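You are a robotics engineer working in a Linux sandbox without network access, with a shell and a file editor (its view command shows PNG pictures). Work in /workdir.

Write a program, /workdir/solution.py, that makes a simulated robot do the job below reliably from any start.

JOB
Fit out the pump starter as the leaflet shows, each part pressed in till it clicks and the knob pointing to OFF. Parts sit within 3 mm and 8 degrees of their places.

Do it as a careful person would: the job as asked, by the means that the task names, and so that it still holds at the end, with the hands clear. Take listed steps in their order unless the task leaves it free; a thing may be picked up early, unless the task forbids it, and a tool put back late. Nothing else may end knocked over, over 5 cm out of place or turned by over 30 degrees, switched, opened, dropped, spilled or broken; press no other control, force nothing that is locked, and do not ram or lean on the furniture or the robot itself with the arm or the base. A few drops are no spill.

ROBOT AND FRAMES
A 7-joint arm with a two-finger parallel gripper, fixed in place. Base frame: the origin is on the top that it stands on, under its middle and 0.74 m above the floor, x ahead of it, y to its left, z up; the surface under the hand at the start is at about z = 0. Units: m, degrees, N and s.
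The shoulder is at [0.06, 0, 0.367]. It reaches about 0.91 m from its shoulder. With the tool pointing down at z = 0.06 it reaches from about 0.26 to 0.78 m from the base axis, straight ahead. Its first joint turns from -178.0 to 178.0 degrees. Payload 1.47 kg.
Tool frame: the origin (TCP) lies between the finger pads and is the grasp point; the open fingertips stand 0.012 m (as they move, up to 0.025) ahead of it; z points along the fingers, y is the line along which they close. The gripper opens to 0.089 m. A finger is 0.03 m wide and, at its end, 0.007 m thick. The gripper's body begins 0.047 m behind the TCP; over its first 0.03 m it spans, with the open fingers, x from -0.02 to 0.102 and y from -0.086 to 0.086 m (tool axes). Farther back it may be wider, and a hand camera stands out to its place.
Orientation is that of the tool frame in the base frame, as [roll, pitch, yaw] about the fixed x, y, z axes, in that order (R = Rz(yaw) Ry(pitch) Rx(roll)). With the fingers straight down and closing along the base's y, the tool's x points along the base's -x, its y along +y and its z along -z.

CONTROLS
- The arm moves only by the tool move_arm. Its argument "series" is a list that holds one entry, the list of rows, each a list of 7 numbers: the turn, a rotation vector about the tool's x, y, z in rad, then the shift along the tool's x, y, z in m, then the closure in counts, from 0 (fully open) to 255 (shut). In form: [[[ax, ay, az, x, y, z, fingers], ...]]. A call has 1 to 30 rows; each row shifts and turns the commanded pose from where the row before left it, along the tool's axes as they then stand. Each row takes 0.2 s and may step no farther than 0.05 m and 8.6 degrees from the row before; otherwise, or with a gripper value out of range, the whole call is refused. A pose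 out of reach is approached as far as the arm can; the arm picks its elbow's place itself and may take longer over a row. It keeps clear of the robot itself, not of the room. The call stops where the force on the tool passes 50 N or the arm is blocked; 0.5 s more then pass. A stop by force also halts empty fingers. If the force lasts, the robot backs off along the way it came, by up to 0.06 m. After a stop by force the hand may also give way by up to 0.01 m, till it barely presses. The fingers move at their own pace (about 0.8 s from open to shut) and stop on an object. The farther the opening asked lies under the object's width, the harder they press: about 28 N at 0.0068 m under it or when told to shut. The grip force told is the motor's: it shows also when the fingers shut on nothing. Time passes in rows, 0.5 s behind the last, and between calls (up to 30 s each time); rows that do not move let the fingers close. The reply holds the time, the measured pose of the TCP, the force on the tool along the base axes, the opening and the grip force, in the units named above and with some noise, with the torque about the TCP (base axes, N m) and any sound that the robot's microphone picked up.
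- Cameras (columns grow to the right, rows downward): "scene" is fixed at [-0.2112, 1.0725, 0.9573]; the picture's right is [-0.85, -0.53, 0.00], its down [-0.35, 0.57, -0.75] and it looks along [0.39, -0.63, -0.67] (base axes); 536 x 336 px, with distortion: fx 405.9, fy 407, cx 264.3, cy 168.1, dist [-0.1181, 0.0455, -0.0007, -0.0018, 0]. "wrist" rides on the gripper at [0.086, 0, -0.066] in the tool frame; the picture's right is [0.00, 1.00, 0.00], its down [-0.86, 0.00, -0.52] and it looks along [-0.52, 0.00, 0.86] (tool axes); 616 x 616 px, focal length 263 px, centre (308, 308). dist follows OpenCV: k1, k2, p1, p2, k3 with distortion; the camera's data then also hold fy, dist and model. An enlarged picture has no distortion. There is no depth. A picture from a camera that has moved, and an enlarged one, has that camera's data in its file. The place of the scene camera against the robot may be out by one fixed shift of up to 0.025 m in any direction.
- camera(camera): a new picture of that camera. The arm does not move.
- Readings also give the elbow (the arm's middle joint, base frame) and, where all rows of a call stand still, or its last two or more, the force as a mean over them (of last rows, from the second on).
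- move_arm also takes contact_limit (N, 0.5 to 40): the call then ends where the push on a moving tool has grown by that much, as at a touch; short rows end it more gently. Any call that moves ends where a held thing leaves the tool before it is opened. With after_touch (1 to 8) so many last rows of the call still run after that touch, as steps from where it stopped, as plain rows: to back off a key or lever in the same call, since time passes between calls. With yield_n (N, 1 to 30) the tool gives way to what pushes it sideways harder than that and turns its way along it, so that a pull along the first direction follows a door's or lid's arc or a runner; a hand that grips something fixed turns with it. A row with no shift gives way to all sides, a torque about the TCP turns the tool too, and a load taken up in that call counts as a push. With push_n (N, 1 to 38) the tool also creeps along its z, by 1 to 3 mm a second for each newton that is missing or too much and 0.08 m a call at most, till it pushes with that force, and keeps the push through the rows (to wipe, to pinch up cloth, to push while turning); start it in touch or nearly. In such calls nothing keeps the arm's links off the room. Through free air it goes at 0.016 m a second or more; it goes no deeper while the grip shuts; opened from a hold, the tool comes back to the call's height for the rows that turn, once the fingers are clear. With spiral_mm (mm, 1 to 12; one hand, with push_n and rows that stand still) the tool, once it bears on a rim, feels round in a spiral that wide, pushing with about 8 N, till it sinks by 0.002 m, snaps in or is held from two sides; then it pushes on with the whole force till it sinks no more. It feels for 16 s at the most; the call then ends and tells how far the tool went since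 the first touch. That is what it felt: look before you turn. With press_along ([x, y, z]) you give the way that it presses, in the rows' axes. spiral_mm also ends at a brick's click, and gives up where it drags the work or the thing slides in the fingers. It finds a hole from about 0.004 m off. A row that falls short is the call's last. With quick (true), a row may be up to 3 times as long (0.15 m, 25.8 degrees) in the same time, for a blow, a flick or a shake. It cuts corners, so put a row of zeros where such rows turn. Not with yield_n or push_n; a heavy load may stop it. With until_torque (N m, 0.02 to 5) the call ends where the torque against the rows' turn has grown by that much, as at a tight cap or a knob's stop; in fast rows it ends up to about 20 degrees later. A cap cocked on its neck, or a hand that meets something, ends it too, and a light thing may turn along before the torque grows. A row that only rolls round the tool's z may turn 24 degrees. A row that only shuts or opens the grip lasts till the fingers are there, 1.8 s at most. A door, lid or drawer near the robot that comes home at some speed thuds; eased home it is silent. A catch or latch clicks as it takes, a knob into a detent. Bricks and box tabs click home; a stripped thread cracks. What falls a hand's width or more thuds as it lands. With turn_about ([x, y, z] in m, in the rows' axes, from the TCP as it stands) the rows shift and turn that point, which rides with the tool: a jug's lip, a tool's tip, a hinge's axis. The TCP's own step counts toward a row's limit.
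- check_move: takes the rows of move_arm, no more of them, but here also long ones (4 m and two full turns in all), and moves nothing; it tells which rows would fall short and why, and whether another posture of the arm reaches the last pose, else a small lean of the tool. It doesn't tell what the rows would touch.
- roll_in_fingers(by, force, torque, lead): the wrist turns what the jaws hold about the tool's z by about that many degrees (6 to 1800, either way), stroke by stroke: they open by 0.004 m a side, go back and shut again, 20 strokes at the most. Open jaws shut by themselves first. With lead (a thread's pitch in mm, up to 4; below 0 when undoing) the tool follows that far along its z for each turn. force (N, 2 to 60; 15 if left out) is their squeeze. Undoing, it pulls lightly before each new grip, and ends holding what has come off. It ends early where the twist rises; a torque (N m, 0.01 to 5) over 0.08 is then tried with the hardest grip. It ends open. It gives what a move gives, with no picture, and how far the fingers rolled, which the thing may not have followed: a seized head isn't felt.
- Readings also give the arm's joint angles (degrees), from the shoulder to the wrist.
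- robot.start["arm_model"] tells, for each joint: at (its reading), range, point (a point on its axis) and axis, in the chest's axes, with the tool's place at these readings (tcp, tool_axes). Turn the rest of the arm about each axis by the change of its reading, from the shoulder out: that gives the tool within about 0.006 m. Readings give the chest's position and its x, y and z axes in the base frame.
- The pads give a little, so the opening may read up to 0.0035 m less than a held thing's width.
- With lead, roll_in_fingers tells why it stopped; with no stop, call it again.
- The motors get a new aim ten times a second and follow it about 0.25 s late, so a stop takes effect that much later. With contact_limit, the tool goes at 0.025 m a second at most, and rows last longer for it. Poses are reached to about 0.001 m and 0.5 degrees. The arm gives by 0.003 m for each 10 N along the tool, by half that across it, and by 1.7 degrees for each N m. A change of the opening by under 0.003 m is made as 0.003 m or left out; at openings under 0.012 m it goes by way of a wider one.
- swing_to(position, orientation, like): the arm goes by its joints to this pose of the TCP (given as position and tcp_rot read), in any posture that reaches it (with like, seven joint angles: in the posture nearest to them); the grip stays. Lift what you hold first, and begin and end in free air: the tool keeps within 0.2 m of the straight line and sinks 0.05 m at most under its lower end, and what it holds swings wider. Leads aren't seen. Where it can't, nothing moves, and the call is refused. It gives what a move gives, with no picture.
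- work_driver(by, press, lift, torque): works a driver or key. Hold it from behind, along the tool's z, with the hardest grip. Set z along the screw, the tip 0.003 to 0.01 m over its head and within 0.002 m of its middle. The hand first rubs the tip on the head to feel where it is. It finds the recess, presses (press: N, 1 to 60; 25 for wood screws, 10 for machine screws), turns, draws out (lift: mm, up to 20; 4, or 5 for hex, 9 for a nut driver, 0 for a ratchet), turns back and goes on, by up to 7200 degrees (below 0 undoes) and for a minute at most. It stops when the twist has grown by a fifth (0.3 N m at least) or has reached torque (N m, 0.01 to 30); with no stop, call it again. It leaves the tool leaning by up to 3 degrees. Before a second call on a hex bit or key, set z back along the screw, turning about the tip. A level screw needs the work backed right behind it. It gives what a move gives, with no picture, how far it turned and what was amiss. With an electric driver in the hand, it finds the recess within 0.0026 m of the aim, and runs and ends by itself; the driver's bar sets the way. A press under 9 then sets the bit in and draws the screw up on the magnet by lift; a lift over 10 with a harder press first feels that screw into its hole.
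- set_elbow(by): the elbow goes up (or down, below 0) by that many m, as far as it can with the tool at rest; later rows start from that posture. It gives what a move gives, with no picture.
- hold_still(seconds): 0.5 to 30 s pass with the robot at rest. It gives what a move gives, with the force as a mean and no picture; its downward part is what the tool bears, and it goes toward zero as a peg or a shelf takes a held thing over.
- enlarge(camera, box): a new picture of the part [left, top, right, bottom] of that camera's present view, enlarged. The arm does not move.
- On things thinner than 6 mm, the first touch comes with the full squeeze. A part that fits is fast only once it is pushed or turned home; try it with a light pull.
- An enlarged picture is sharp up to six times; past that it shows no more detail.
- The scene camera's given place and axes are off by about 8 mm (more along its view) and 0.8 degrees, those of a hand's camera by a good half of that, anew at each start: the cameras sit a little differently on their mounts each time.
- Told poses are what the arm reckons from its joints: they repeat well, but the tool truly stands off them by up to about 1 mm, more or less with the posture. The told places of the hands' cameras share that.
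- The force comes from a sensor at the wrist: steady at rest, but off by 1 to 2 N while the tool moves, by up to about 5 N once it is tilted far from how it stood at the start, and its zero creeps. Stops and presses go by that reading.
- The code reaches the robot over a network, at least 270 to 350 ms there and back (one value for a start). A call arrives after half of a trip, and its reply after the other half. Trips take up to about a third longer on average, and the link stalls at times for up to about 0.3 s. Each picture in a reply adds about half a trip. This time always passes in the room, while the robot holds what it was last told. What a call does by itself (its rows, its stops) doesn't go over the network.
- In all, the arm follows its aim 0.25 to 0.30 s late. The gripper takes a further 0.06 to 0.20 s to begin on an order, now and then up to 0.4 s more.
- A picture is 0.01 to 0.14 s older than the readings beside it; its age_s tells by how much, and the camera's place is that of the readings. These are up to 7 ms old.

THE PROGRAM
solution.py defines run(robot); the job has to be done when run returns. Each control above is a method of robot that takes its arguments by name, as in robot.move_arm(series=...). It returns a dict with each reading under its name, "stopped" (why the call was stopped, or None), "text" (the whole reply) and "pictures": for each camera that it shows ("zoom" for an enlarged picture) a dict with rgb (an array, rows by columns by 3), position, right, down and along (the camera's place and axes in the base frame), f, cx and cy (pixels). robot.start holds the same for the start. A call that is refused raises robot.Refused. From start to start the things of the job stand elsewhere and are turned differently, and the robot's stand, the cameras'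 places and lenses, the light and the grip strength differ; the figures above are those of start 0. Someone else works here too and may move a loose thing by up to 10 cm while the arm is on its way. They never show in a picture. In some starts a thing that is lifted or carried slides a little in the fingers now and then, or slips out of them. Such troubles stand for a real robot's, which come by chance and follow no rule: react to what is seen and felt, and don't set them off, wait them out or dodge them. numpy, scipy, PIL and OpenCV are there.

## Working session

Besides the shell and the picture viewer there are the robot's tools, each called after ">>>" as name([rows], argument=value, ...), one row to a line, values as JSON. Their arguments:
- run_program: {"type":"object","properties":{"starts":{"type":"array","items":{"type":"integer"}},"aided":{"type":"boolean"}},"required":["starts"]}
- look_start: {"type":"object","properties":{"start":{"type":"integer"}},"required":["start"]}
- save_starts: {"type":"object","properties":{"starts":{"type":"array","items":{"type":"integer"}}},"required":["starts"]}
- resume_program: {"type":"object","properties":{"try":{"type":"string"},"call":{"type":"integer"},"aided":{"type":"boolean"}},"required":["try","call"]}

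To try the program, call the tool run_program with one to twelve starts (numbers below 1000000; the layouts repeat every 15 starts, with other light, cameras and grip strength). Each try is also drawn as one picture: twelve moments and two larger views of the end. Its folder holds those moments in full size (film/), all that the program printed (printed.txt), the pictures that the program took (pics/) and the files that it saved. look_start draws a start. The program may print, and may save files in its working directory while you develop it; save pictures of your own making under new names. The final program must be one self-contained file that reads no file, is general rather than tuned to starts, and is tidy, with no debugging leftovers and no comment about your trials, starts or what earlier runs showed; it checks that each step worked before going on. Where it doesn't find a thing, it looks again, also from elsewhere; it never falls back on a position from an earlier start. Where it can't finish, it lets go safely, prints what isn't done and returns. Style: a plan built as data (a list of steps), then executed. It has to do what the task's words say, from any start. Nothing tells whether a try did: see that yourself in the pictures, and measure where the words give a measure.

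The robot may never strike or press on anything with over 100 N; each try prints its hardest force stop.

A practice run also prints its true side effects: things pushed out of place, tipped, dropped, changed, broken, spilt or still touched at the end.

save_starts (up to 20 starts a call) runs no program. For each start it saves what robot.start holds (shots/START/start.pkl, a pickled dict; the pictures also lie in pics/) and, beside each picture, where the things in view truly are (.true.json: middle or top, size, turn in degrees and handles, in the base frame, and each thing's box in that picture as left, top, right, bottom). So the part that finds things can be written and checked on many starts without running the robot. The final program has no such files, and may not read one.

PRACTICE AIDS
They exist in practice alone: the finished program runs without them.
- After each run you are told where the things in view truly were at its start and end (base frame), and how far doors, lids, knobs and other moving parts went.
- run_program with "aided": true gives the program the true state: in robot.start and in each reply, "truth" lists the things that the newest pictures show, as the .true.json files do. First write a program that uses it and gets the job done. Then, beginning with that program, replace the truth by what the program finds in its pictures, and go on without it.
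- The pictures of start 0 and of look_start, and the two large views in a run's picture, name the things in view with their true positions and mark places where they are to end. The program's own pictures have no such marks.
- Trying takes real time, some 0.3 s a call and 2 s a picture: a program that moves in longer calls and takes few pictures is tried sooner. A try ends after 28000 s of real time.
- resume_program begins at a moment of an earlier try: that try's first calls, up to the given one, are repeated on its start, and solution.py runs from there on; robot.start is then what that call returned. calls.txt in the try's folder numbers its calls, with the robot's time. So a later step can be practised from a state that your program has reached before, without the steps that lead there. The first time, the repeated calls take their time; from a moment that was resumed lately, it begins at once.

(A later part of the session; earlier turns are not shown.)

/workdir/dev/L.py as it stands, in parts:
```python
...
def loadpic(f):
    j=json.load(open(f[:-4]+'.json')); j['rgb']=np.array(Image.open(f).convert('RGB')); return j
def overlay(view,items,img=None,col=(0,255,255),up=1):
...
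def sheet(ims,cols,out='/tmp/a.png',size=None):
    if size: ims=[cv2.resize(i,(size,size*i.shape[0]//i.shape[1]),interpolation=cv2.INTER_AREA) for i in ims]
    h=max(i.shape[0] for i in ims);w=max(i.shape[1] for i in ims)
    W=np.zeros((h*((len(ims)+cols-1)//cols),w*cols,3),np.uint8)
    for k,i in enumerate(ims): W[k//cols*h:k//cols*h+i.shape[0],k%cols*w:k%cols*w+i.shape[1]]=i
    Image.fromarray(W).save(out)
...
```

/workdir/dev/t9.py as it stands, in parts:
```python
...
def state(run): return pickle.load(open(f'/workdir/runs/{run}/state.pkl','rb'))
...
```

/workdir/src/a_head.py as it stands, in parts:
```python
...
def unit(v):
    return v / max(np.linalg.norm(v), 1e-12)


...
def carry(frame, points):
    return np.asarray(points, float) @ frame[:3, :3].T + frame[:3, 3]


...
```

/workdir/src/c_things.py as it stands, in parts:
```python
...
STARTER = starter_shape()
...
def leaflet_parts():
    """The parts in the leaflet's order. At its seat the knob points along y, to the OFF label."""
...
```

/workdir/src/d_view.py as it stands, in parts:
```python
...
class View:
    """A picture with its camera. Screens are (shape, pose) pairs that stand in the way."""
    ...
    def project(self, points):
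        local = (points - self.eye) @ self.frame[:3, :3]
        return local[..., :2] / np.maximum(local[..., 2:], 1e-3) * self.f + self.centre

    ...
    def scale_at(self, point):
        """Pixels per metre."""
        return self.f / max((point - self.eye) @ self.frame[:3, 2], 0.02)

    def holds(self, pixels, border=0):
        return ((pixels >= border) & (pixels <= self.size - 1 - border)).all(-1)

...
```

```bash
cd /workdir/dev; for f in L.py trace.py e6.py t14.py t15.py t9.py mk.sh ed.py mont.py; do echo "## $f"; cat $f; done; ls ../runs
```

```text
## L.py
import glob,json,pickle,sys,time
from PIL import Image
for _f in sorted(glob.glob('/workdir/src/[a-z]_*.py')): exec(compile(open(_f).read(),_f,'exec'))
np.set_printoptions(precision=2,suppress=True,linewidth=170)
def loadpic(f):
    j=json.load(open(f[:-4]+'.json')); j['rgb']=np.array(Image.open(f).convert('RGB')); return j
def overlay(view,items,img=None,col=(0,255,255),up=1):
    img=cv2.resize(view.rgb,None,fx=up,fy=up,interpolation=cv2.INTER_CUBIC) if img is None else img
    for shape,frame in items:
        sc=view.scale_at(carry(frame,shape.middle))
        pts,_=shape.contour(carry(inverse(frame),view.eye),3/sc/up)
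        w=carry(frame,pts); w=w[~view.screened(w)]
        for u,v in (view.project(w)+0.5)*up-0.5:
            if 0<=u<img.shape[1]-1 and 0<=v<img.shape[0]-1: img[int(round(v)),int(round(u))]=col
    return img
def sheet(ims,cols,out='/tmp/a.png',size=None):
    if size: ims=[cv2.resize(i,(size,size*i.shape[0]//i.shape[1]),interpolation=cv2.INTER_AREA) for i in ims]
    h=max(i.shape[0] for i in ims);w=max(i.shape[1] for i in ims)
    W=np.zeros((h*((len(ims)+cols-1)//cols),w*cols,3),np.uint8)
    for k,i in enumerate(ims): W[k//cols*h:k//cols*h+i.shape[0],k%cols*w:k%cols*w+i.shape[1]]=i
    Image.fromarray(W).save(out)
def fit_dims(make,p0,views,frames,leeway=None,reaches=(2,1.2,0.7,0.5),sig=3.0):
    """offline: fit shape parameters (mm); frames: one per group of views"""
    p=np.array(p0,float);frames=list(frames)
    for reach in np.array(reaches)*MM:
      for rep in range(2):
        S=make(p)
        if leeway is not None: frames=[fit_edges(S,f,vs,leeway,[reach/MM]).frame for f,vs in zip(frames,views)]
        Sd=[make(p+0.02*e) for e in np.eye(len(p))]
        rows=[];rhs=[]
        for g,(f,vs) in enumerate(zip(frames,views)):
          for v in vs:
            m=EdgeMatch(v,S,f,reach)
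            if len(m.points)<5: continue
            ways,trust=m.misses(f,reach*0.4);eye=carry(inverse(f),v.eye)
            def segs(S): return np.concatenate([s.outline(eye) for s in S.solids if s.outlined]+[e for e,fa in S.lines])
            def sd(S):
                E=v.project(carry(f,segs(S)));a=E[:,0];d=E[:,1]-E[:,0];q=m.pixels[:,None]-a
                t=np.clip((q*d).sum(2)/np.maximum((d*d).sum(1),1e-9),0,1);r=q-t[...,None]*d
                k=(r*r).sum(2).argmin(1);return -(r[np.arange(len(k)),k]*m.normals).sum(1)/m.scale
            J=np.array([sd(s)/0.02 for s in Sd]).T
            JP=np.zeros((len(J),6*len(frames)))
            if leeway is not None: JP[:,6*g:6*g+6]=m.slopes(f)[0]*leeway
            w=np.sqrt(trust)/EDGE_NOISE;rows.append(np.c_[J,JP]*w[:,None]);rhs.append(ways*w)
        A=np.vstack(rows);b=np.concatenate(rhs);n=A.shape[1]
        pr=np.r_[np.ones(len(p))/np.array(sig)**2,np.ones(n-len(p))]
        N=A.T@A+np.diag(pr)
        x=np.linalg.solve(N,A.T@b+pr*np.r_[np.array(p0)-p,np.zeros(n-len(p))]);p+=x[:len(p)]
        if leeway is not None: frames=[nudged(f,x[len(p)+6*g:len(p)+6*g+6]*leeway) for g,f in enumerate(frames)]
    return p,frames,np.sqrt(np.diag(np.linalg.inv(N)))[:len(p)]
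def undistorted(p):
    K=np.array([[p['f'],0,p['cx']-.5],[0,p.get('fy',p['f']),p['cy']-.5],[0,0,1]]);K2=K.copy();K2[1,1]=p['f']
    q=dict(p);q['rgb']=cv2.undistort(p['rgb'],K,np.array(p['dist'],float),None,K2);return q
def start(i): return pickle.load(open(f'/workdir/shots/{i}/start.pkl','rb'))
def truth(i):
    d={}
    for c in ('scene','wrist'):
        for t in json.load(open(f'/workdir/shots/{i}/pics/000_{c}.true.json'))['things']: d[(t['name'],tuple(t['centre']))]=t
    return list(d.values())
## trace.py
import pickle, time, json as _json
from PIL import Image as _Image
TR=open('trace.txt','w')
def log(*a): print(*a,file=TR,flush=True)
def mmdeg(step): return '['+' '.join('%.2f'%v for v in np.r_[step[:3]*1e3,np.degrees(step[3:])])+']'
np.set_printoptions(precision=2,suppress=True,linewidth=200)
class Spy:
    def __init__(self,robot): self.r,self.start,self.Refused,self.n=robot,robot.start,robot.Refused,0
    def __getattr__(self,name):
        def call(**k):
            try: out=getattr(self.r,name)(**k)
            except self.Refused as e: log('   REFUSED',name,e); raise
            self.n+=1;Spy.last=out;Spy.calls=self.n
            if 'position' in out:
                known=('time','position','tcp_rot','force:','ft_torque','gripper_width','finger_force','joint angles','elbow','chest','mean force','joints allow')
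                extra=[l for l in out['text'].split('\n') if l.strip() and not l.startswith(known)]
                if extra: log('   #%d t%.0f'%(self.n,out['time']),name,' / '.join(extra).replace('the force on the tool changed by as much as was asked','FORCE').replace("; the commanded pose now lies on the row's line, as far along as the tool got",'')[:260],'F',out['force'])
                if name=='swing_to' and np.abs(np.subtract(out['joint angles'],k['like'])).max()>12: log('   #%d POSTURE'%self.n,np.round(k['like']),out['joint angles'])
            return out
        return call
def wrap(cls,name,after=None,before=None):
    old=getattr(cls,name)
    def new(self,*a,**k):
        if before: before(self,*a,**k)
        out=old(self,*a,**k)
        if after: after(self,out,*a,**k)
        return out
    setattr(cls,name,new)
FITS=[]
_fe=fit_edges
def fit_edges(shape,frame,views,*a,**k):
    fit=_fe(shape,frame,views,*a,**k);fit_edges.last=(shape,frame,views[0],fit);return fit
def keep(tag):
    shape,frame,v,fit=fit_edges.last
    FITS.append(dict(tag=tag,call=Spy.calls,jpg=cv2.imencode('.png',v.rgb)[1],f=v.f,centre=v.centre,frame=v.frame,expected=frame,fit=fit.frame,agreement=fit.agreement,part=Spy.part,tool=Spy.job.hand.tool,opening=Spy.job.hand.opening))
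    return fit,frame
def lean(T): return '%.0f'%math.degrees(math.asin(np.clip(T[2,0],-1,1)))
def spy_on(job):
    Spy.job=job;Spy.part=None
    def start_fit(s,p): Spy.part=s.parts.index(p);log('==',p.name,'call',Spy.calls)
    wrap(Fitter,'fit',before=start_fit)
    wrap(Planner,'next_move',lambda s,m:log(f' move #{Spy.calls} {"SEAT" if m.to_seat else "bench"} {lean(m.pick.tool)}>{lean(m.place.tool)} w{m.width*1e3:.0f} c{m.cost:.1f} hold {m.hold[:3,3]*1e3} from {m.source[:2,3]} to {m.target[:2,3]}'))
    def confirmed(s,o,*a,**k):
        fit,e=keep('confirm');log(f'  confirm #{Spy.calls} a{fit.agreement:.2f} s{fit.seen:.2f}',mmdeg(step_between(e,fit.frame)))
    wrap(Fitter,'confirm',confirmed)
    def held(s,o,*a,**k):
        fit,e=keep('hold');b=inverse(s.hand.tool);log(f'  hold #{Spy.calls} a{fit.agreement:.2f} s{fit.seen:.2f} w{s.hand.opening*1e3:.1f}',mmdeg(step_between(b@e,b@fit.frame)),'y%.2f'%(carry(s.hold,s.held.kind.shape.middle)[1]*1e3))
    wrap(Fitter,'check_hold',held)
    def local(s,o,*a,**k):
        fit,e=keep('starter');log(f'  starter #{Spy.calls} a{fit.agreement:.2f} s{fit.seen:.2f}',mmdeg(step_between(e,fit.frame)))
    wrap(Fitter,'local_starter',local)
def dump(s):
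    pickle.dump(dict(starter=s.starter, leaflet=s.leaflet, mount=s.hand.mount, bench=s.bench, frames=[p.frame for p in s.parts], bare=s.chart.bare, taken=s.chart.taken, posture=s.hand.posture, log=[]), open('state.pkl','wb'))
## e6.py
def push_home(self,part,home):
    h=self.hand
    def show(tag): log('    ',tag,'off',mmdeg(step_between(home,h.tool)),'F',h.force,'T',Spy.last['ft_torque'],'w%.1f'%(h.opening*1e3))
    show('above')
    h.glide(raised(home,-0.003),0.6*MM,contact_limit=5);show('touch')
    for k in range(16):
        c=h.clicks
        if h.force[2]>38 or not h.glide(raised(h.tool,-0.001),0.6*MM): show('end');break
        show('step')
    self.check_hold()
    h.glide(raised(h.tool,h.force[2]*0.3e-3),0.002);show('eased')
Fitter.push_home=push_home
def run(robot):
    s=Fitter(Spy(robot));spy_on(s)
    try:
        s.find_starter(); s.calibrate(); s.find_leaflet(); s.survey(); dump(s)
        for p in s.parts: s.fit(p)
    finally:
        pickle.dump(FITS,open('fits.pkl','wb'))
## t14.py
from t9 import *
class R: pass
def fitter(run):
    st=state(run);r=R();r.start=start(int(run.split('start')[1])%15);s=Fitter(r)
    s.starter,s.leaflet,s.bench=st['starter'],st['leaflet'],st['bench'];s.chart.bare,s.chart.taken=st['bare'],st['taken'];s.chart.measure()
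    for p,F in zip(s.parts,st['frames']): p.frame=F
    s.hand.posture=st['posture'];return s
def lean(T): return '%.0f'%math.degrees(math.asin(np.clip(T[2,0],-1,1)))
if __name__=='__main__':
  for run in sys.argv[1:]:
    s=fitter(run);print(run)
    for p in s.parts:
        if p.frame is None: continue
        out=[];t0=time.time()
        for k in range(4):
            try:
                m=Planner(s.navigator(p),s.hand.posture,p,s.starter@p.seat).next_move()
                r1=s.navigator().route(s.hand.posture,m.pick.posture,hand_balls(m.pick.opening))
                r2=s.navigator(p).route(m.pick.posture,m.place.posture,np.vstack([hand_balls(m.width),load_balls(p.kind.shape,m.hold)]))
            except Setback as e: out.append('FAIL '+str(e));break
            out.append(f"{lean(m.pick.tool)}>{lean(m.place.tool)} w{m.width*1e3:.0f} c{m.cost:.1f} r{len(r1)}{len(r2)} d{np.linalg.norm((m.target-m.source)[:2,3]):.2f}")
            p.frame=m.target;s.hand.posture=m.place.posture
            if m.to_seat: p.fitted=True;break
        print('  ',p.name[:10].ljust(10),' | '.join(out),'t%.1f'%(time.time()-t0))
## t15.py
from t14 import *
def why(nav,tool,opening,slack=2*MM):
    hand=hand_balls(opening);q,ok=nav.chain.solve([tool]);c=nav.room.clearance(placed(hand,tool[None]))[0]
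    who=''
    k=np.argmin(c-np.where(np.arange(len(hand))<FINGER_BALLS,slack,6*MM))
    b=placed(hand[k:k+1],tool[None])
    for sh,F in nav.room.things:
        if abs(Room([(sh,F)],Chart()).clearance(b)[0,0]-c[k])<1e-6 and abs(b[0,0,2]-b[0,0,3]-c[k])>1e-6: who=[n for n,v in globals().items() if v is sh] or 'part'
    return f"ik {ok[0]} {np.degrees(q[0]).round()} ball {k} gap {c[k]*1e3:.1f} {who or 'bench/clutter'} z{b[0,0,2]*1e3:.0f} arm {nav.room.clearance(nav.chain.arm_balls(q)).min()*1e3:.0f}"
if __name__=='__main__':
  s=fitter(sys.argv[1]);p=s.parts[int(sys.argv[2])];P=Planner(s.navigator(p),s.hand.posture,p,s.starter@p.seat);kind=p.kind
  print('spots',[(a.round(2).tolist(),round(c,1)) for a,c in P.free_spots()][:4])
  for axis,closing in level_closings(kind,P.up):
    for l in (-45,-30,0,30,60):
        hold,cover=best_hold(kind,axis,tool_axes(closing,l,P.up),[bench_floor(kind,P.up)])
        print(closing,l,'%.2f'%cover,bool(P.picks([p.frame],[hold],kind.grips[axis][0])[0]),why(P.navigator,p.frame@inverse(hold),kind.grips[axis][0]+0.008))
## t9.py
from t5 import *
import os
NAMES=['black st','silver r','orange p','green ov','cartridg','cartridg','blue lin','yellow l','red link','clear st','black po']
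def state(run): return pickle.load(open(f'/workdir/runs/{run}/state.pkl','rb'))
def mkview(d):
    v=View(dict(rgb=d['rgb'],f=d['f'],cx=d['centre'][0]+.5,cy=d['centre'][1]+.5,position=d['frame'][:3,3],right=d['frame'][:3,0],down=d['frame'][:3,1],along=d['frame'][:3,2]));return v
if __name__=='__main__':
  ims=[];maps=[]
  for run in sys.argv[1:]:
    st=state(run);s=int(run.split('start')[1])%15;T=truth(s);out=[]
    for n,p,F in zip(NAMES,leaflet_parts(),st['frames']):
        if F is None: out.append(n+' MISSING');continue
        c=carry(F,p.kind.shape.middle);t=min((t for t in T if t['name'][:8]==n),key=lambda t:np.linalg.norm(c-t['centre']))
        d=np.linalg.norm(c-t['centre'])*1e3
        out.append('%.1f'%d+('/%.0f'%((heading(F[:3,0])-t['yaw']+180)%360-180) if n in('clear st','black po','green ov') else '')+(' '+n if d>3 else ''))
    print(run,*out,sep=' | ')
    for e in st['log']:
        _,paint,patch,vd,near,bench,fit,share=e
        kind=[p.kind for p in leaflet_parts() if p.kind.paint==paint and p.kind.patch==patch][0]
        n=NAMES[[p.kind.paint==paint and p.kind.patch==patch for p in leaflet_parts()].index(True)]
        true=any(t['name'][:8]==n and np.linalg.norm(near-t['centre'])<0.035 for t in T)
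        acc=bool(fit) and fit[1]>0.62 and fit[2]>0.55 and share>(0.05 if kind is FUSE_KIND else .25)
        if acc!=true or (fit and 0.52<fit[1]<0.72):
            print('   ',len(ims),n,'true' if true else 'false',fit and 'agr %.2f seen %.2f share %.2f'%(fit[1],fit[2],share))
            v=mkview(vd);ims.append(cv2.resize(overlay(v,[(kind.shape,fit[0])] if fit else []),(256,256),interpolation=cv2.INTER_AREA))
    m=np.zeros((*st['bare'].shape,3),np.uint8);m[st['bare']]=(0,110,0);m[st['taken']]=(200,0,0);g=Grid(4*MM)
    for t in T: cv2.circle(m,tuple(int(x) for x in g.cells(np.array(t['centre']))[::-1]),2,(255,255,0),-1)
    maps.append(m[::-1])
  if ims: sheet(ims[:24],6)
  sheet(maps,5,'/tmp/b.png')
## mk.sh
#!/bin/bash
cd /workdir; cat src/[a-z]_*.py ${@/#/dev/} > solution.py; python3 -m py_compile solution.py
## ed.py
def sub(f,a,b):
    f='/workdir/src/'+f if '/' not in f else f
    s=open(f).read(); assert s.count(a)==1,(f,a[:60],s.count(a)); open(f,'w').write(s.replace(a,b))
def between(f,a,b,new):
    f='/workdir/src/'+f if '/' not in f else f
    s=open(f).read(); i=s.index(a); j=s.index(b,i+1) if b else len(s); open(f,'w').write(s[:i]+new+s[j:])
## mont.py
import sys
from PIL import Image, ImageDraw
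out,cols,*fs=sys.argv[1:]
cols=int(cols)
ims=[Image.open(f).convert('RGB') for f in fs]
w=max(i.size[0] for i in ims);h=max(i.size[1] for i in ims)
W=Image.new('RGB',(w*cols,h*((len(ims)+cols-1)//cols)))
for k,i in enumerate(ims):
    ImageDraw.Draw(i).text((2,2),fs[k].split('/')[-1],fill=(255,255,0))
    W.paste(i,(k%cols*w,k//cols*h))
W.save(out)
002_start1
003_start10
004_start10
005_start10
006_start15
006_start16
006_start17
006_start18
006_start19
006_start20
006_start21
006_start22
007_start0
007_start3
008_start0
008_start3
009_start0
009_start1
009_start2
009_start4
009_start5
009_start6
010_start1
```

```bash
cd /workdir/runs/010_start1; ls; ls film; grep -n "" trace.txt | sed -n 1,60p | cut -c1-220
```

```text
calls.txt
film
film.png
fits.pkl
pics
printed.txt
solution.py
state.pkl
trace.txt
00_0s.png
01_35s.png
02_69s.png
03_108s.png
04_150s.png
05_227s.png
06_282s.png
07_389s.png
08_534s.png
09_658s.png
10_771s.png
11_895s.png
1:== start capacitor call 55
2: move #55 bench -25>65 w36 c2.0 hold [-25.38   0.    26.33] from [ 0.66 -0.28] to [ 0.52 -0.07]
3:   #56 t74 move_arm mean force: [0.15, -0.13, 0.32] / joints allow a turn about the tool's z of: [90.0, -360.0] F [0.1, -0.2, 0.4]
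4:  confirm #59 a0.96 s1.00 [-0.64 -0.23 0.15 0.16 -0.12 0.37]
5:   #60 t80 move_arm joints allow a turn about the tool's z of: [110.0, -290.0] F [-0.3, -0.2, -0.1]
6:   #61 t83 move_arm joints allow a turn about the tool's z of: [110.0, -290.0] F [-0.5, -0.2, -0.2]
7:   #62 t84 move_arm joints allow a turn about the tool's z of: [110.0, -290.0] F [-0.4, 0.0, -0.2]
8:   #63 t85 move_arm joints allow a turn about the tool's z of: [110.0, -290.0] F [-0.3, -0.1, -0.2]
9:   #64 t86 move_arm joints allow a turn about the tool's z of: [110.0, -290.0] F [-0.5, -0.2, -0.1]
10:  confirm #65 a0.88 s0.98 [0.65 0.60 0.06 -0.19 0.16 0.02]
11:   #66 t89 move_arm mean force: [-0.35, -0.16, -0.04] / joints allow a turn about the tool's z of: [110.0, -290.0] F [-0.3, 0.1, 0.1]
12:  hold #67 a0.89 s0.95 w36.0 [1.21 -0.63 -0.77 -0.06 0.55 -0.18] y-0.76
13:   #68 t91 move_arm joints allow a turn about the tool's z of: [110.0, -290.0] F [-0.5, -0.2, -1.1]
14:  hold #73 a0.96 s0.97 w36.0 [-0.60 0.30 1.20 0.12 -0.30 0.27] y-0.32
15:   #74 t102 move_arm joints allow a turn about the tool's z of: [70.0, -340.0] F [1.3, 0.8, -0.3]
16:   #75 t104 move_arm joints allow a turn about the tool's z of: [70.0, -340.0] F [1.1, 0.5, -0.3]
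17:   #76 t108 move_arm joints allow a turn about the tool's z of: [70.0, -340.0] / stopped in row 13: the force on the tool changed by as much as was asked; the commanded pose now lies on the row's line, as far along as
18:   #77 t109 move_arm mean force: [1.33, 0.8, 0.34] / joints allow a turn about the tool's z of: [70.0, -340.0] F [1.3, 0.9, 0.3]
19:   #78 t111 move_arm joints allow a turn about the tool's z of: [80.0, -340.0] F [1.2, 0.8, 0.5]
20: move #78 SEAT 0>-0 w36 c0.2 hold [ 0.  0. 50.] from [ 0.52 -0.07] to [ 0.5  -0.31]
21:   #79 t112 move_arm mean force: [1.4, 0.83, 0.3] / joints allow a turn about the tool's z of: [80.0, -340.0] F [1.4, 0.7, 0.4]
22:  confirm #84 a0.95 s1.00 [0.26 -0.05 0.06 -0.03 -0.01 3.41]
23:   #85 t120 move_arm joints allow a turn about the tool's z of: [90.0, -340.0] F [-0.1, -0.1, 0.0]
24:   #86 t123 move_arm joints allow a turn about the tool's z of: [100.0, -340.0] F [0.1, -0.1, 0.2]
25:   #87 t124 move_arm joints allow a turn about the tool's z of: [100.0, -340.0] F [-0.1, 0.0, 0.2]
26:   #88 t125 move_arm joints allow a turn about the tool's z of: [100.0, -340.0] F [0.0, -0.2, 0.1]
27:   #89 t126 move_arm joints allow a turn about the tool's z of: [100.0, -340.0] F [-0.1, 0.1, 0.2]
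28:  confirm #90 a1.00 s1.00 [0.14 0.02 -0.01 0.06 -0.00 1.16]
29:   #91 t128 move_arm mean force: [-0.19, 0.01, 0.27] / joints allow a turn about the tool's z of: [100.0, -340.0] F [-0.3, 0.1, 0.4]
30:  hold #92 a0.98 s0.79 w35.6 [0.00 -0.86 -0.23 -0.30 0.39 0.00] y-0.91
31:   #93 t131 move_arm joints allow a turn about the tool's z of: [90.0, -340.0] F [0.1, 0.2, -0.4]
32:  hold #96 a0.97 s0.78 w35.6 [-1.49 -0.03 -0.10 0.06 0.11 0.01] y-0.91
33:   #97 t136 move_arm joints allow a turn about the tool's z of: [70.0, -360.0] F [0.1, 0.1, -0.5]
34:   #98 t137 move_arm joints allow a turn about the tool's z of: [70.0, -360.0] F [0.0, -0.1, -0.5]
35:   #99 t138 move_arm joints allow a turn about the tool's z of: [70.0, -360.0] F [0.0, -0.1, -0.8]
36:   #100 t139 move_arm joints allow a turn about the tool's z of: [70.0, -360.0] F [-0.1, 0.0, -0.6]
37:  hold #101 a0.90 s0.76 w35.6 [0.62 -0.81 0.34 -0.37 -0.20 -0.01] y-1.90
38:  starter #102 a0.93 s0.46 [-0.29 -0.01 0.36 0.01 -0.05 -0.04]
39:   #103 t142 move_arm joints allow a turn about the tool's z of: [70.0, -360.0] F [-0.2, -0.2, -0.7]
40:   #104 t143 move_arm joints allow a turn about the tool's z of: [70.0, -360.0] F [0.3, -0.2, -1.0]
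41:   #105 t144 move_arm joints allow a turn about the tool's z of: [70.0, -360.0] F [-0.1, 0.3, -0.7]
42:     above off [-0.75 -0.17 19.75 0.21 -0.08 0.24] F [-0.1  0.3 -0.7] T [-0.02, 0.0, 0.0] w35.6
43:   #106 t149 move_arm joints allow a turn about the tool's z of: [70.0, -360.0] / stopped in row 20: the force on the tool changed by as much as was asked; the commanded pose now lies on the row's line, as far along a
44:     touch off [0.05 -0.17 10.95 0.21 -0.08 0.24] F [ 0.1 -0.1  0.2] T [0.03, 0.0, 0.0] w35.6
45:   #107 t150 move_arm joints allow a turn about the tool's z of: [70.0, -360.0] F [-0.9, 0.5, 2.6]
46:     step off [0.15 -0.17 11.05 0.21 -0.08 -0.26] F [-0.9  0.5  2.6] T [0.04, 0.01, 0.04] w35.6
47:   #108 t151 move_arm joints allow a turn about the tool's z of: [70.0, -360.0] F [-1.6, 0.9, 4.3]
48:     step off [0.15 -0.17 10.85 0.21 -0.08 -0.26] F [-1.6  0.9  4.3] T [0.07, 0.03, 0.03] w35.6
49:   #109 t153 move_arm joints allow a turn about the tool's z of: [70.0, -360.0] F [-1.2, 1.0, 3.4]
50:     step off [-0.05 -0.07 9.15 0.21 -0.08 -0.26] F [-1.2  1.   3.4] T [0.04, 0.06, 0.01] w35.6
51:   #110 t154 move_arm joints allow a turn about the tool's z of: [70.0, -360.0] F [-1.0, 0.8, 3.4]
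52:     step off [-0.05 -0.27 8.55 0.21 -0.08 -0.26] F [-1.   0.8  3.4] T [0.05, 0.05, 0.01] w35.6
53:   #111 t155 move_arm joints allow a turn about the tool's z of: [70.0, -360.0] F [-1.2, 0.7, 3.6]
54:     step off [-0.05 -0.27 7.65 0.21 -0.08 -0.26] F [-1.2  0.7  3.6] T [0.06, 0.03, 0.01] w35.6
55:   #112 t156 move_arm joints allow a turn about the tool's z of: [70.0, -360.0] F [-1.1, 0.6, 3.5]
56:     step off [0.25 0.03 6.95 0.21 -0.08 -0.26] F [-1.1  0.6  3.5] T [0.06, 0.04, 0.02] w35.6
57:   #113 t158 move_arm joints allow a turn about the tool's z of: [70.0, -360.0] F [-1.6, 1.0, 4.7]
58:     step off [-0.15 -0.37 6.15 0.21 -0.08 -0.26] F [-1.6  1.   4.7] T [0.08, 0.06, 0.02] w35.6
59:   #114 t159 move_arm joints allow a turn about the tool's z of: [70.0, -360.0] F [-1.9, 1.3, 5.6]
60:     step off [0.15 -0.17 5.95 0.21 0.02 -0.26] F [-1.9  1.3  5.6] T [0.08, 0.08, 0.01] w35.6
```

View /workdir/start0/pics/000_scene.png

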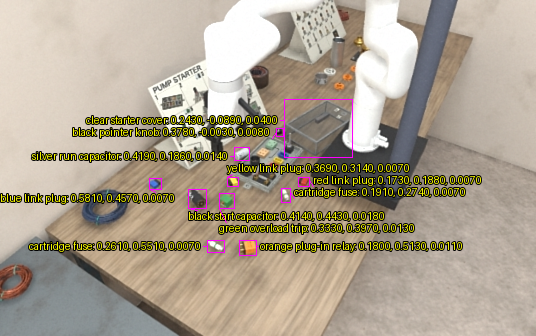

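```bash
cd /workdir/runs/010_start1; grep -v "joints allow" trace.txt | awk '/== first fuse/,/== blue link/' | cut -c1-170
```

```text
== first fuse call 198
 move #198 SEAT -0>0 w14 c0.7 hold [ 0.  0. 21.] from [ 0.6  -0.14] to [ 0.51 -0.24]
  confirm #204 a0.81 s1.00 [-0.35 -0.95 -0.78 0.26 0.26 0.10]
  confirm #207 a0.92 s1.00 [0.93 -0.49 -0.28 -0.24 -0.27 0.06]
  hold #209 a0.79 s0.70 w14.0 [-0.52 -1.00 0.68 0.01 -1.17 -0.19] y-1.00
  hold #212 a0.82 s0.50 w14.0 [-0.67 0.46 0.61 -0.01 -0.57 0.08] y-0.54
  hold #217 a0.87 s0.49 w14.0 [-0.61 0.30 -0.50 -0.00 -0.16 0.01] y-0.24
  starter #218 a0.91 s0.33 [-0.40 -0.27 -0.19 0.01 -0.02 -0.04]
     above off [-0.87 0.36 9.09 0.29 0.13 0.00] F [ 0.2  0.2 -0.2] T [-0.04, 0.04, 0.01] w14.0
     touch off [0.23 -0.04 8.19 0.29 0.13 0.10] F [0.6 0.2 0.1] T [0.01, -0.04, 0.04] w14.0
     step off [0.13 0.06 8.29 0.09 0.23 -0.29] F [2.3 0.9 1.4] T [-0.02, -0.06, -0.03] w14.0
     step off [0.23 -0.24 8.19 0.09 0.03 -0.20] F [2.7 0.6 3.7] T [0.0, -0.02, 0.04] w14.0
     step off [0.23 -0.24 8.19 0.09 0.03 -0.20] F [0.4 0.4 6.4] T [0.05, 0.01, 0.05] w14.0
     step off [0.23 -0.24 8.19 0.19 0.03 -0.20] F [-0.8  1.   8.6] T [0.09, 0.02, 0.07] w14.0
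     step off [0.23 -0.24 8.19 0.29 0.13 -0.20] F [-1.8  1.6 10.9] T [0.12, 0.04, 0.07] w14.0
     step off [0.23 -0.34 8.19 0.29 0.13 -0.20] F [-3.   2.  13.2] T [0.19, 0.05, 0.08] w14.0
     step off [0.23 -0.34 8.09 0.39 0.13 -0.20] F [-4.   2.5 15.4] T [0.24, 0.07, 0.09] w14.0
     step off [0.33 -0.34 8.09 0.49 0.12 -0.20] F [-5.1  3.  17.6] T [0.28, 0.09, 0.1] w14.0
     step off [0.33 -0.44 8.09 0.49 0.12 -0.20] F [-6.   3.5 19.9] T [0.32, 0.12, 0.1] w14.0
     step off [0.33 -0.44 8.09 0.59 0.12 -0.20] F [-7.1  4.  22.1] T [0.36, 0.13, 0.1] w14.0
     step off [0.33 -0.44 7.99 0.69 0.12 -0.20] F [-8.1  4.3 24.3] T [0.43, 0.16, 0.1] w14.0
     step off [0.33 -0.44 7.99 0.69 0.12 -0.20] F [-9.1  4.7 26.5] T [0.47, 0.18, 0.1] w14.0
     step off [0.33 -0.54 7.99 0.79 0.12 -0.20] F [-10.    5.1  28.8] T [0.5, 0.21, 0.1] w14.0
     step off [0.33 -0.54 7.99 0.79 0.12 -0.20] F [-11.1   5.5  31. ] T [0.55, 0.22, 0.1] w14.0
     step off [0.33 -0.54 7.89 0.89 0.12 -0.20] F [-12.    5.9  33.3] T [0.59, 0.24, 0.1] w14.0
     step off [0.33 -0.54 7.89 0.99 0.12 -0.20] F [-13.1   6.4  35.4] T [0.61, 0.25, 0.09] w14.0
  hold #239 a0.85 s0.49 w14.0 [0.19 -0.02 0.32 -0.00 0.09 0.00] y-0.26
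     eased off [0.33 -0.34 8.19 0.29 0.03 -0.20] F [-2.1  1.6 11.3] T [0.17, 0.04, 0.09] w14.0
== second fuse call 242
 move #242 SEAT 12>12 w14 c0.7 hold [-1.  0. 24.] from [ 0.76 -0.24] to [ 0.48 -0.24]
  confirm #247 a0.00 s1.00 [0.00 0.00 0.00 0.00 0.00 0.00]
 move #250 bench 45>45 w14 c2.6 hold [ 0.   0.  33.5] from [ 0.85 -0.24] to [ 0.64 -0.13]
  confirm #254 a0.63 s0.89 [-0.54 0.21 -0.47 -0.01 -0.02 0.04]
  confirm #260 a0.76 s0.91 [-0.09 0.03 -0.34 -0.02 -0.05 -0.08]
  hold #262 a0.67 s0.65 w14.4 [0.10 -0.12 -0.02 0.06 -0.43 -0.06] y-0.12
  hold #266 a0.62 s0.66 w14.4 [-0.35 -0.11 1.79 0.08 -0.21 -0.08] y-0.23
 move #271 SEAT 0>-0 w14 c0.6 hold [ 0.  0. 21.] from [ 0.64 -0.13] to [ 0.48 -0.24]
  confirm #276 a0.85 s1.00 [-0.73 0.70 -0.85 -0.01 -0.47 0.98]
  confirm #282 a0.91 s1.00 [-0.49 -0.00 -0.19 0.02 0.20 -0.03]
  hold #284 a0.64 s0.69 w14.0 [-1.17 1.13 1.25 -0.01 -1.16 -0.03] y1.13
  hold #289 a0.80 s0.51 w14.0 [1.69 -1.03 -0.04 0.01 -0.38 -0.37] y0.11
  hold #294 a0.97 s0.51 w14.0 [1.04 -0.18 -0.54 0.00 0.71 0.14] y-0.08
  starter #295 a0.93 s0.38 [0.07 -0.29 0.13 0.02 -0.01 -0.01]
     above off [-0.50 0.37 9.75 0.34 0.22 -0.15] F [ 0.   0.2 -0.4] T [-0.03, 0.0, 0.0] w14.0
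     touch off [-0.60 0.37 9.35 0.34 0.22 -0.15] F [-0.5  0.5  0.6] T [-0.05, 0.0, 0.0] w14.0
     step off [-0.50 0.37 9.35 0.34 0.12 -0.15] F [-1.1  0.9  2.3] T [-0.05, 0.01, -0.01] w14.0
     step off [-0.50 0.37 9.35 0.24 0.12 -0.15] F [-2.2  1.5  4.8] T [-0.08, 0.01, -0.02] w14.0
     step off [-0.50 0.37 9.35 0.24 0.12 -0.25] F [-3.3  2.2  7.3] T [-0.1, 0.01, -0.03] w14.0
     step off [-0.60 0.47 9.25 0.03 0.02 -0.15] F [-3.   3.5  8.9] T [-0.1, 0.03, -0.04] w14.0
     step off [-0.50 0.47 9.25 0.04 0.12 -0.15] F [-5.5  5.4 12.6] T [-0.11, 0.04, -0.05] w14.0
     step off [-0.50 0.47 9.25 0.04 0.12 -0.15] F [-6.5  6.1 15. ] T [-0.13, 0.07, -0.05] w14.0
     step off [-0.50 0.47 9.25 0.04 0.12 -0.15] F [-7.4  6.6 17.3] T [-0.13, 0.1, -0.04] w14.0
     step off [-0.60 0.67 9.05 -0.06 0.12 -0.15] F [-8.6  7.3 19.6] T [-0.16, 0.11, -0.05] w14.0
     step off [-0.60 0.67 9.05 -0.06 0.12 -0.15] F [-9.5  8.1 22. ] T [-0.18, 0.13, -0.06] w14.0
     step off [-0.60 0.67 9.05 -0.16 0.12 -0.15] F [-10.4   8.8  24.3] T [-0.21, 0.15, -0.05] w14.0
     step off [-0.60 0.77 9.05 -0.17 0.02 -0.25] F [-11.5   9.5  26.7] T [-0.24, 0.15, -0.05] w14.0
     step off [-0.60 0.77 8.95 -0.27 0.02 -0.25] F [-12.5  10.1  28.9] T [-0.25, 0.17, -0.07] w14.0
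     step off [-0.60 0.77 8.95 -0.27 0.02 -0.25] F [-13.3  10.8  31.3] T [-0.27, 0.19, -0.07] w14.0
     step off [-0.60 0.77 8.95 -0.37 0.02 -0.25] F [-14.6  11.5  33.9] T [-0.29, 0.18, -0.08] w14.0
     step off [-0.60 0.77 8.95 -0.37 0.02 -0.25] F [-15.4  12.1  36.2] T [-0.3, 0.2, -0.08] w14.0
     step off [-0.60 0.87 8.95 -0.47 0.02 -0.25] F [-16.6  12.9  38.5] T [-0.33, 0.18, -0.09] w14.0
  hold #316 a0.97 s0.51 w14.0 [-0.21 0.10 -0.04 0.00 0.01 0.18] y0.02
     eased off [-0.70 0.57 9.15 0.13 -0.08 -0.15] F [-4.6  4.8 10.5] T [-0.09, -0.03, -0.05] w14.0
== blue link plug call 319
```

```bash
cd /workdir/dev; cat > fv.py <<'EOF'
from L import *
def fits(run): return pickle.load(open(f'/workdir/runs/{run}/fits.pkl','rb'))
def fview(d):
    rgb=cv2.imdecode(d['jpg'],1)
    return View(dict(rgb=rgb,f=d['f'],cx=d['centre'][0]+.5,cy=d['centre'][1]+.5,position=d['frame'][:3,3],right=d['frame'][:3,0],down=d['frame'][:3,1],along=d['frame'][:3,2]))
def fshape(d): return STARTER if d['tag']=='starter' else leaflet_parts()[d['part']].kind.shape
def draw(d,size=400,exp=True):
    v=fview(d);img=overlay(v,[(fshape(d),d['fit'])])
    if exp: img=overlay(v,[(fshape(d),d['expected'])],img,(255,0,255))
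    img=cv2.resize(img,(size,size),interpolation=cv2.INTER_AREA)
    cv2.putText(img,f"{d['tag']} {d['call']} {d['agreement']:.2f}",(3,14),0,0.5,(255,255,0));return img
if __name__=='__main__':
    F=fits(sys.argv[1]);calls=[int(c) for c in sys.argv[2:]]
    ims=[draw(d,size=500 if len(calls)<=6 else 380) for c in calls for d in F if d['call']==c]
    sheet(ims,3 if len(ims)<=6 else 4)
EOF
python3 - <<'EOF'
from fv import *
for d in fits('010_start1'): print(d['call'],d['tag'],d['part'],end=' | ')
EOF
```

```text
59 confirm 0 | 65 confirm 0 | 67 hold 0 | 73 hold 0 | 84 confirm 0 | 90 confirm 0 | 92 hold 0 | 96 hold 0 | 101 hold 0 | 102 starter 0 | 123 hold 0 | 133 confirm 2 | 139 confirm 2 | 141 hold 2 | 147 hold 2 | 157 confirm 2 | 163 confirm 2 | 165 hold 2 | 168 hold 2 | 173 hold 2 | 174 starter 2 | 195 hold 2 | 204 confirm 4 | 207 confirm 4 | 209 hold 4 | 212 hold 4 | 217 hold 4 | 218 starter 4 | 239 hold 4 | 247 confirm 5 | 254 confirm 5 | 260 confirm 5 | 262 hold 5 | 266 hold 5 | 276 confirm 5 | 282 confirm 5 | 284 hold 5 | 289 hold 5 | 294 hold 5 | 295 starter 5 | 316 hold 5 | 324 confirm 6 | 330 confirm 6 | 332 hold 6 | 335 hold 6 | 344 confirm 6 | 350 confirm 6 | 352 hold 6 | 358 hold 6 | 369 confirm 6 | 375 confirm 6 | 377 hold 6 | 381 hold 6 | 386 hold 6 | 387 starter 6 | 408 hold 6 | 418 confirm 7 | 422 confirm 7 | 424 hold 7 | 430 hold 7 | 438 confirm 7 | 444 confirm 7 | 446 hold 7 | 451 hold 7 | 456 hold 7 | 457 starter 7 | 478 hold 7 | 487 confirm 8 | 493 confirm 8 | 495 hold 8 | 503 hold 8 | 512 confirm 8 | 518 confirm 8 | 520 hold 8 | 524 hold 8 | 529 hold 8 | 530 starter 8 | 551 hold 8 | 559 confirm 9 | 565 confirm 9 | 567 hold 9 | 571 hold 9 | 576 hold 9 | 577 starter 9 | 601 hold 9 | 
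```

```bash
cd /workdir/dev; python3 fv.py 010_start1 217 218 239 294 295 316
```

```text
(no output)
```

View /tmp/a.png

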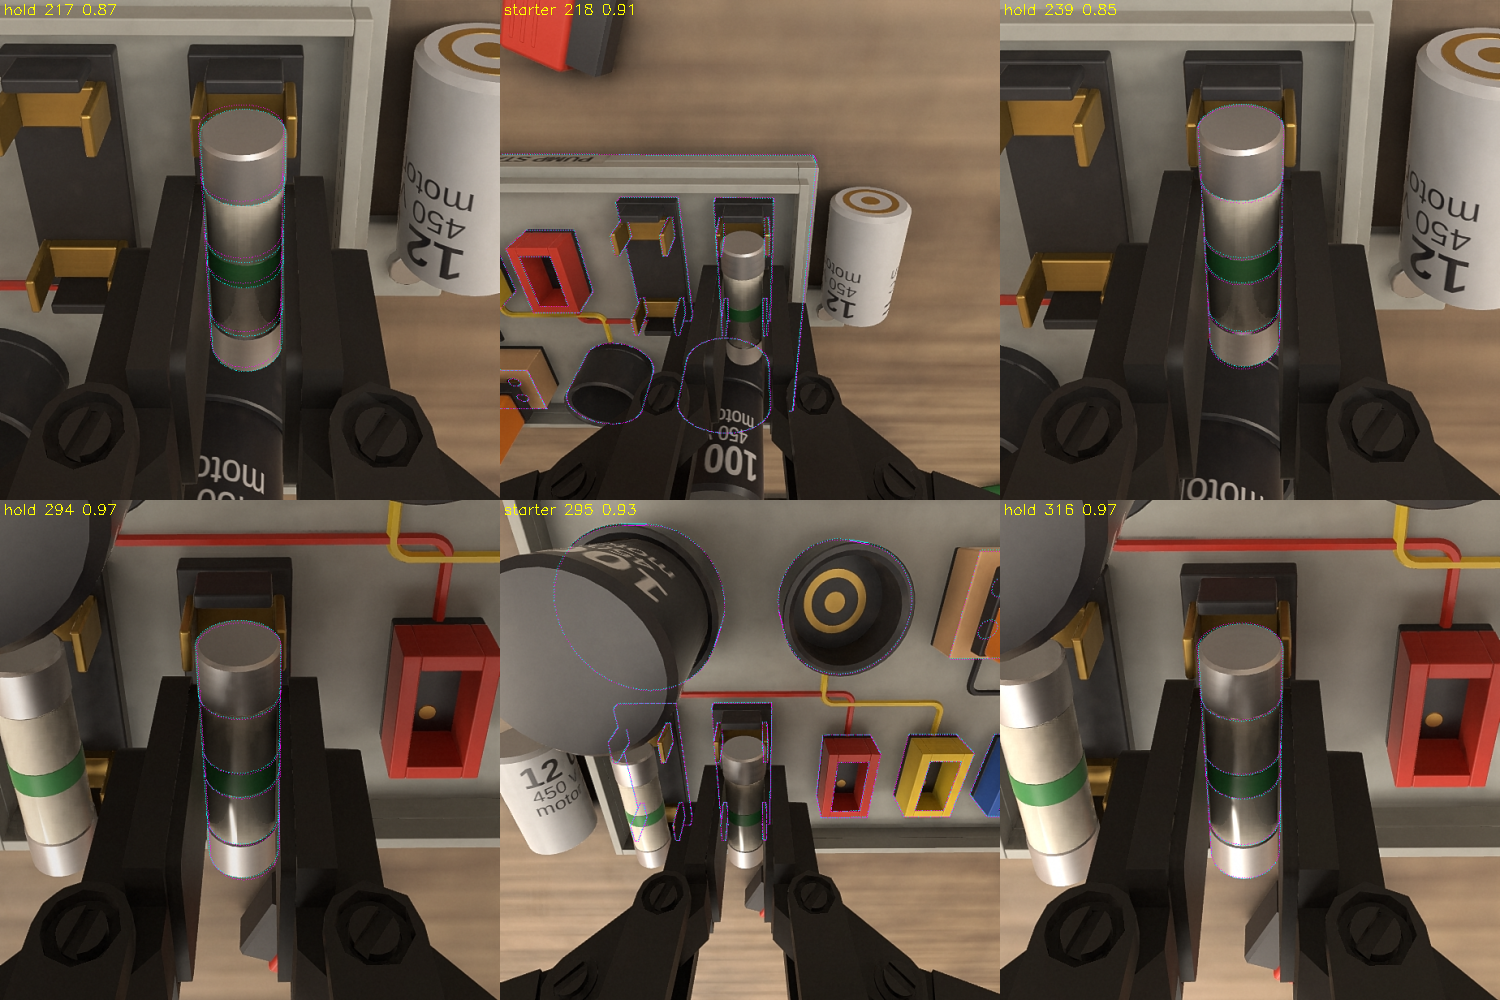

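```bash
cd /workdir/dev; cat > t17.py <<'EOF'
from fv import *
from t9 import state
st=state('010_start1');F=fits('010_start1');B=st['starter']
import glob
ims=[];views=[]
for f in sorted(glob.glob('/workdir/runs/010_start1/pics/*.png')):
    n=int(f.split('/')[-1][:3])
    if n<320 or n>560: continue
    v=View(loadpic(f),st['mount'])
    p=carry(B,[-0.076,-0.031,0.025]);px=v.project(p)
    if v.holds(px,60) and (p-v.eye)@v.frame[:3,2]>0: print(f,px,v.scale_at(p),unit(B[:3,:3].T@(v.eye-p)))
EOF
python3 t17.py; ls ../runs/010_start1/pics | wc -l;  ls ../runs/010_start1/pics | tail -4
```

```text
/workdir/runs/010_start1/pics/330_zoom.png [192.88 188.97] 5643.685963343062 [0.15 0.6  0.78]
/workdir/runs/010_start1/pics/335_zoom.png [177.9  287.36] 6307.752699333216 [0.18 0.66 0.73]
/workdir/runs/010_start1/pics/336_zoom.png [240.34 362.23] 3251.2014982852706 [0.18 0.66 0.73]
/workdir/runs/010_start1/pics/359_zoom.png [180.63 296.77] 6400.566051113599 [0.18 0.67 0.72]
/workdir/runs/010_start1/pics/433_zoom.png [307.69 549.54] 2033.5798889323837 [ 0.92 -0.01  0.39]
/workdir/runs/010_start1/pics/554_zoom.png [420.32 195.1 ] 4113.062516134805 [ 0.1  -0.97  0.21]
242
631_zoom.json
631_zoom.png
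656_zoom.json
656_zoom.png
```

```bash
cd /workdir/runs/010_start1; python3 ../../dev/mont.py /tmp/a.png 3 pics/433_zoom.png pics/554_zoom.png pics/336_zoom.png; python3 -c "
from PIL import Image
for f in ['film.png','film/09_658s.png']: print(Image.open(f).size)"
```

```text
(1280, 1000)
(640, 400)
```

View /tmp/a.png

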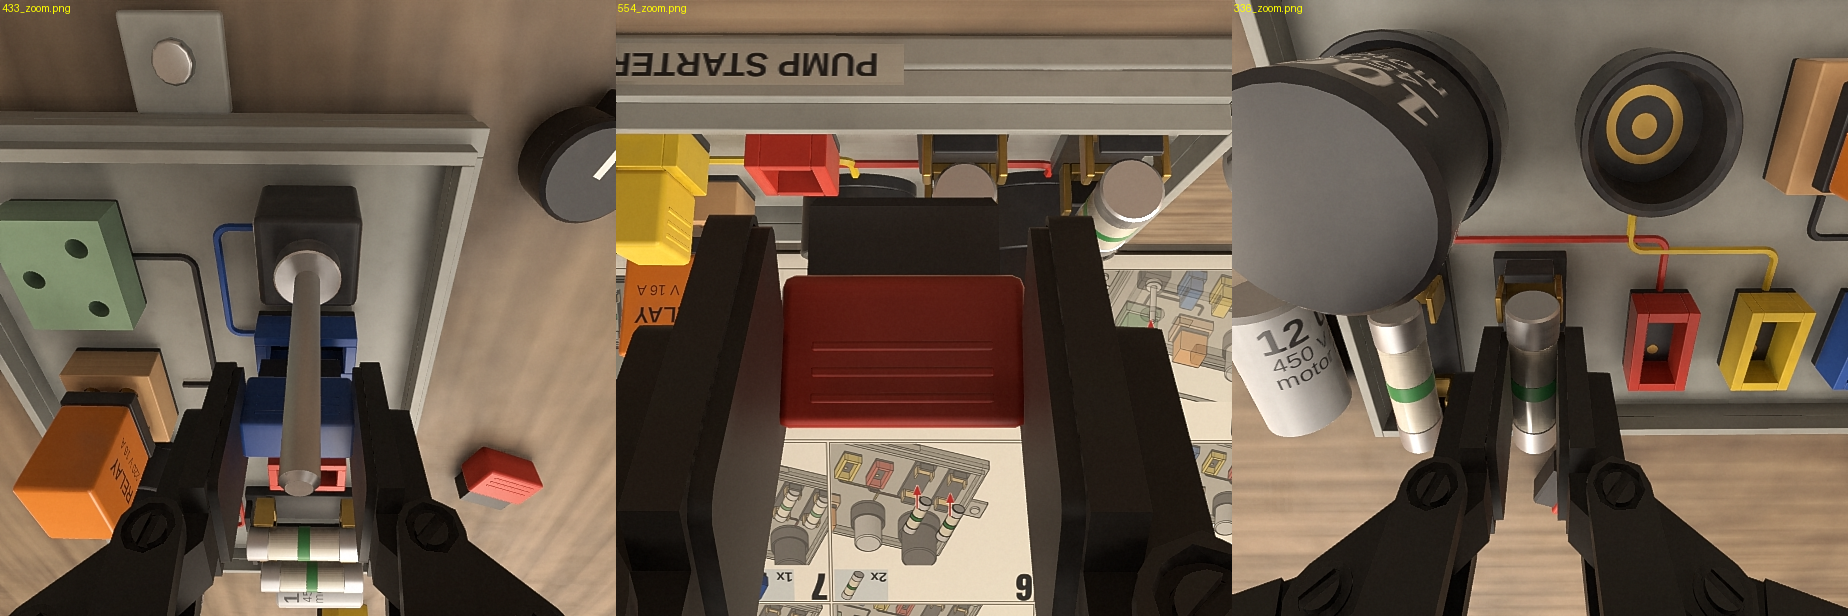

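```bash
cd /workdir/dev; cat > t17.py <<'EOF'
from fv import *
from t9 import state
st=state('010_start1');B=st['starter']
v=View(loadpic('/workdir/runs/010_start1/pics/554_zoom.png'),st['mount'])
img=overlay(v,[(STARTER,B)],up=4)
a=img[4*100:4*280,4*280:4*600]
v=View(loadpic('/workdir/runs/010_start1/pics/433_zoom.png'),st['mount'])
img=overlay(v,[(STARTER,B)],up=5)
b=img[5*470:5*616,5*180:5*436]
sheet([a,b],1)
EOF
python3 t17.py
```

```text
(no output)
```

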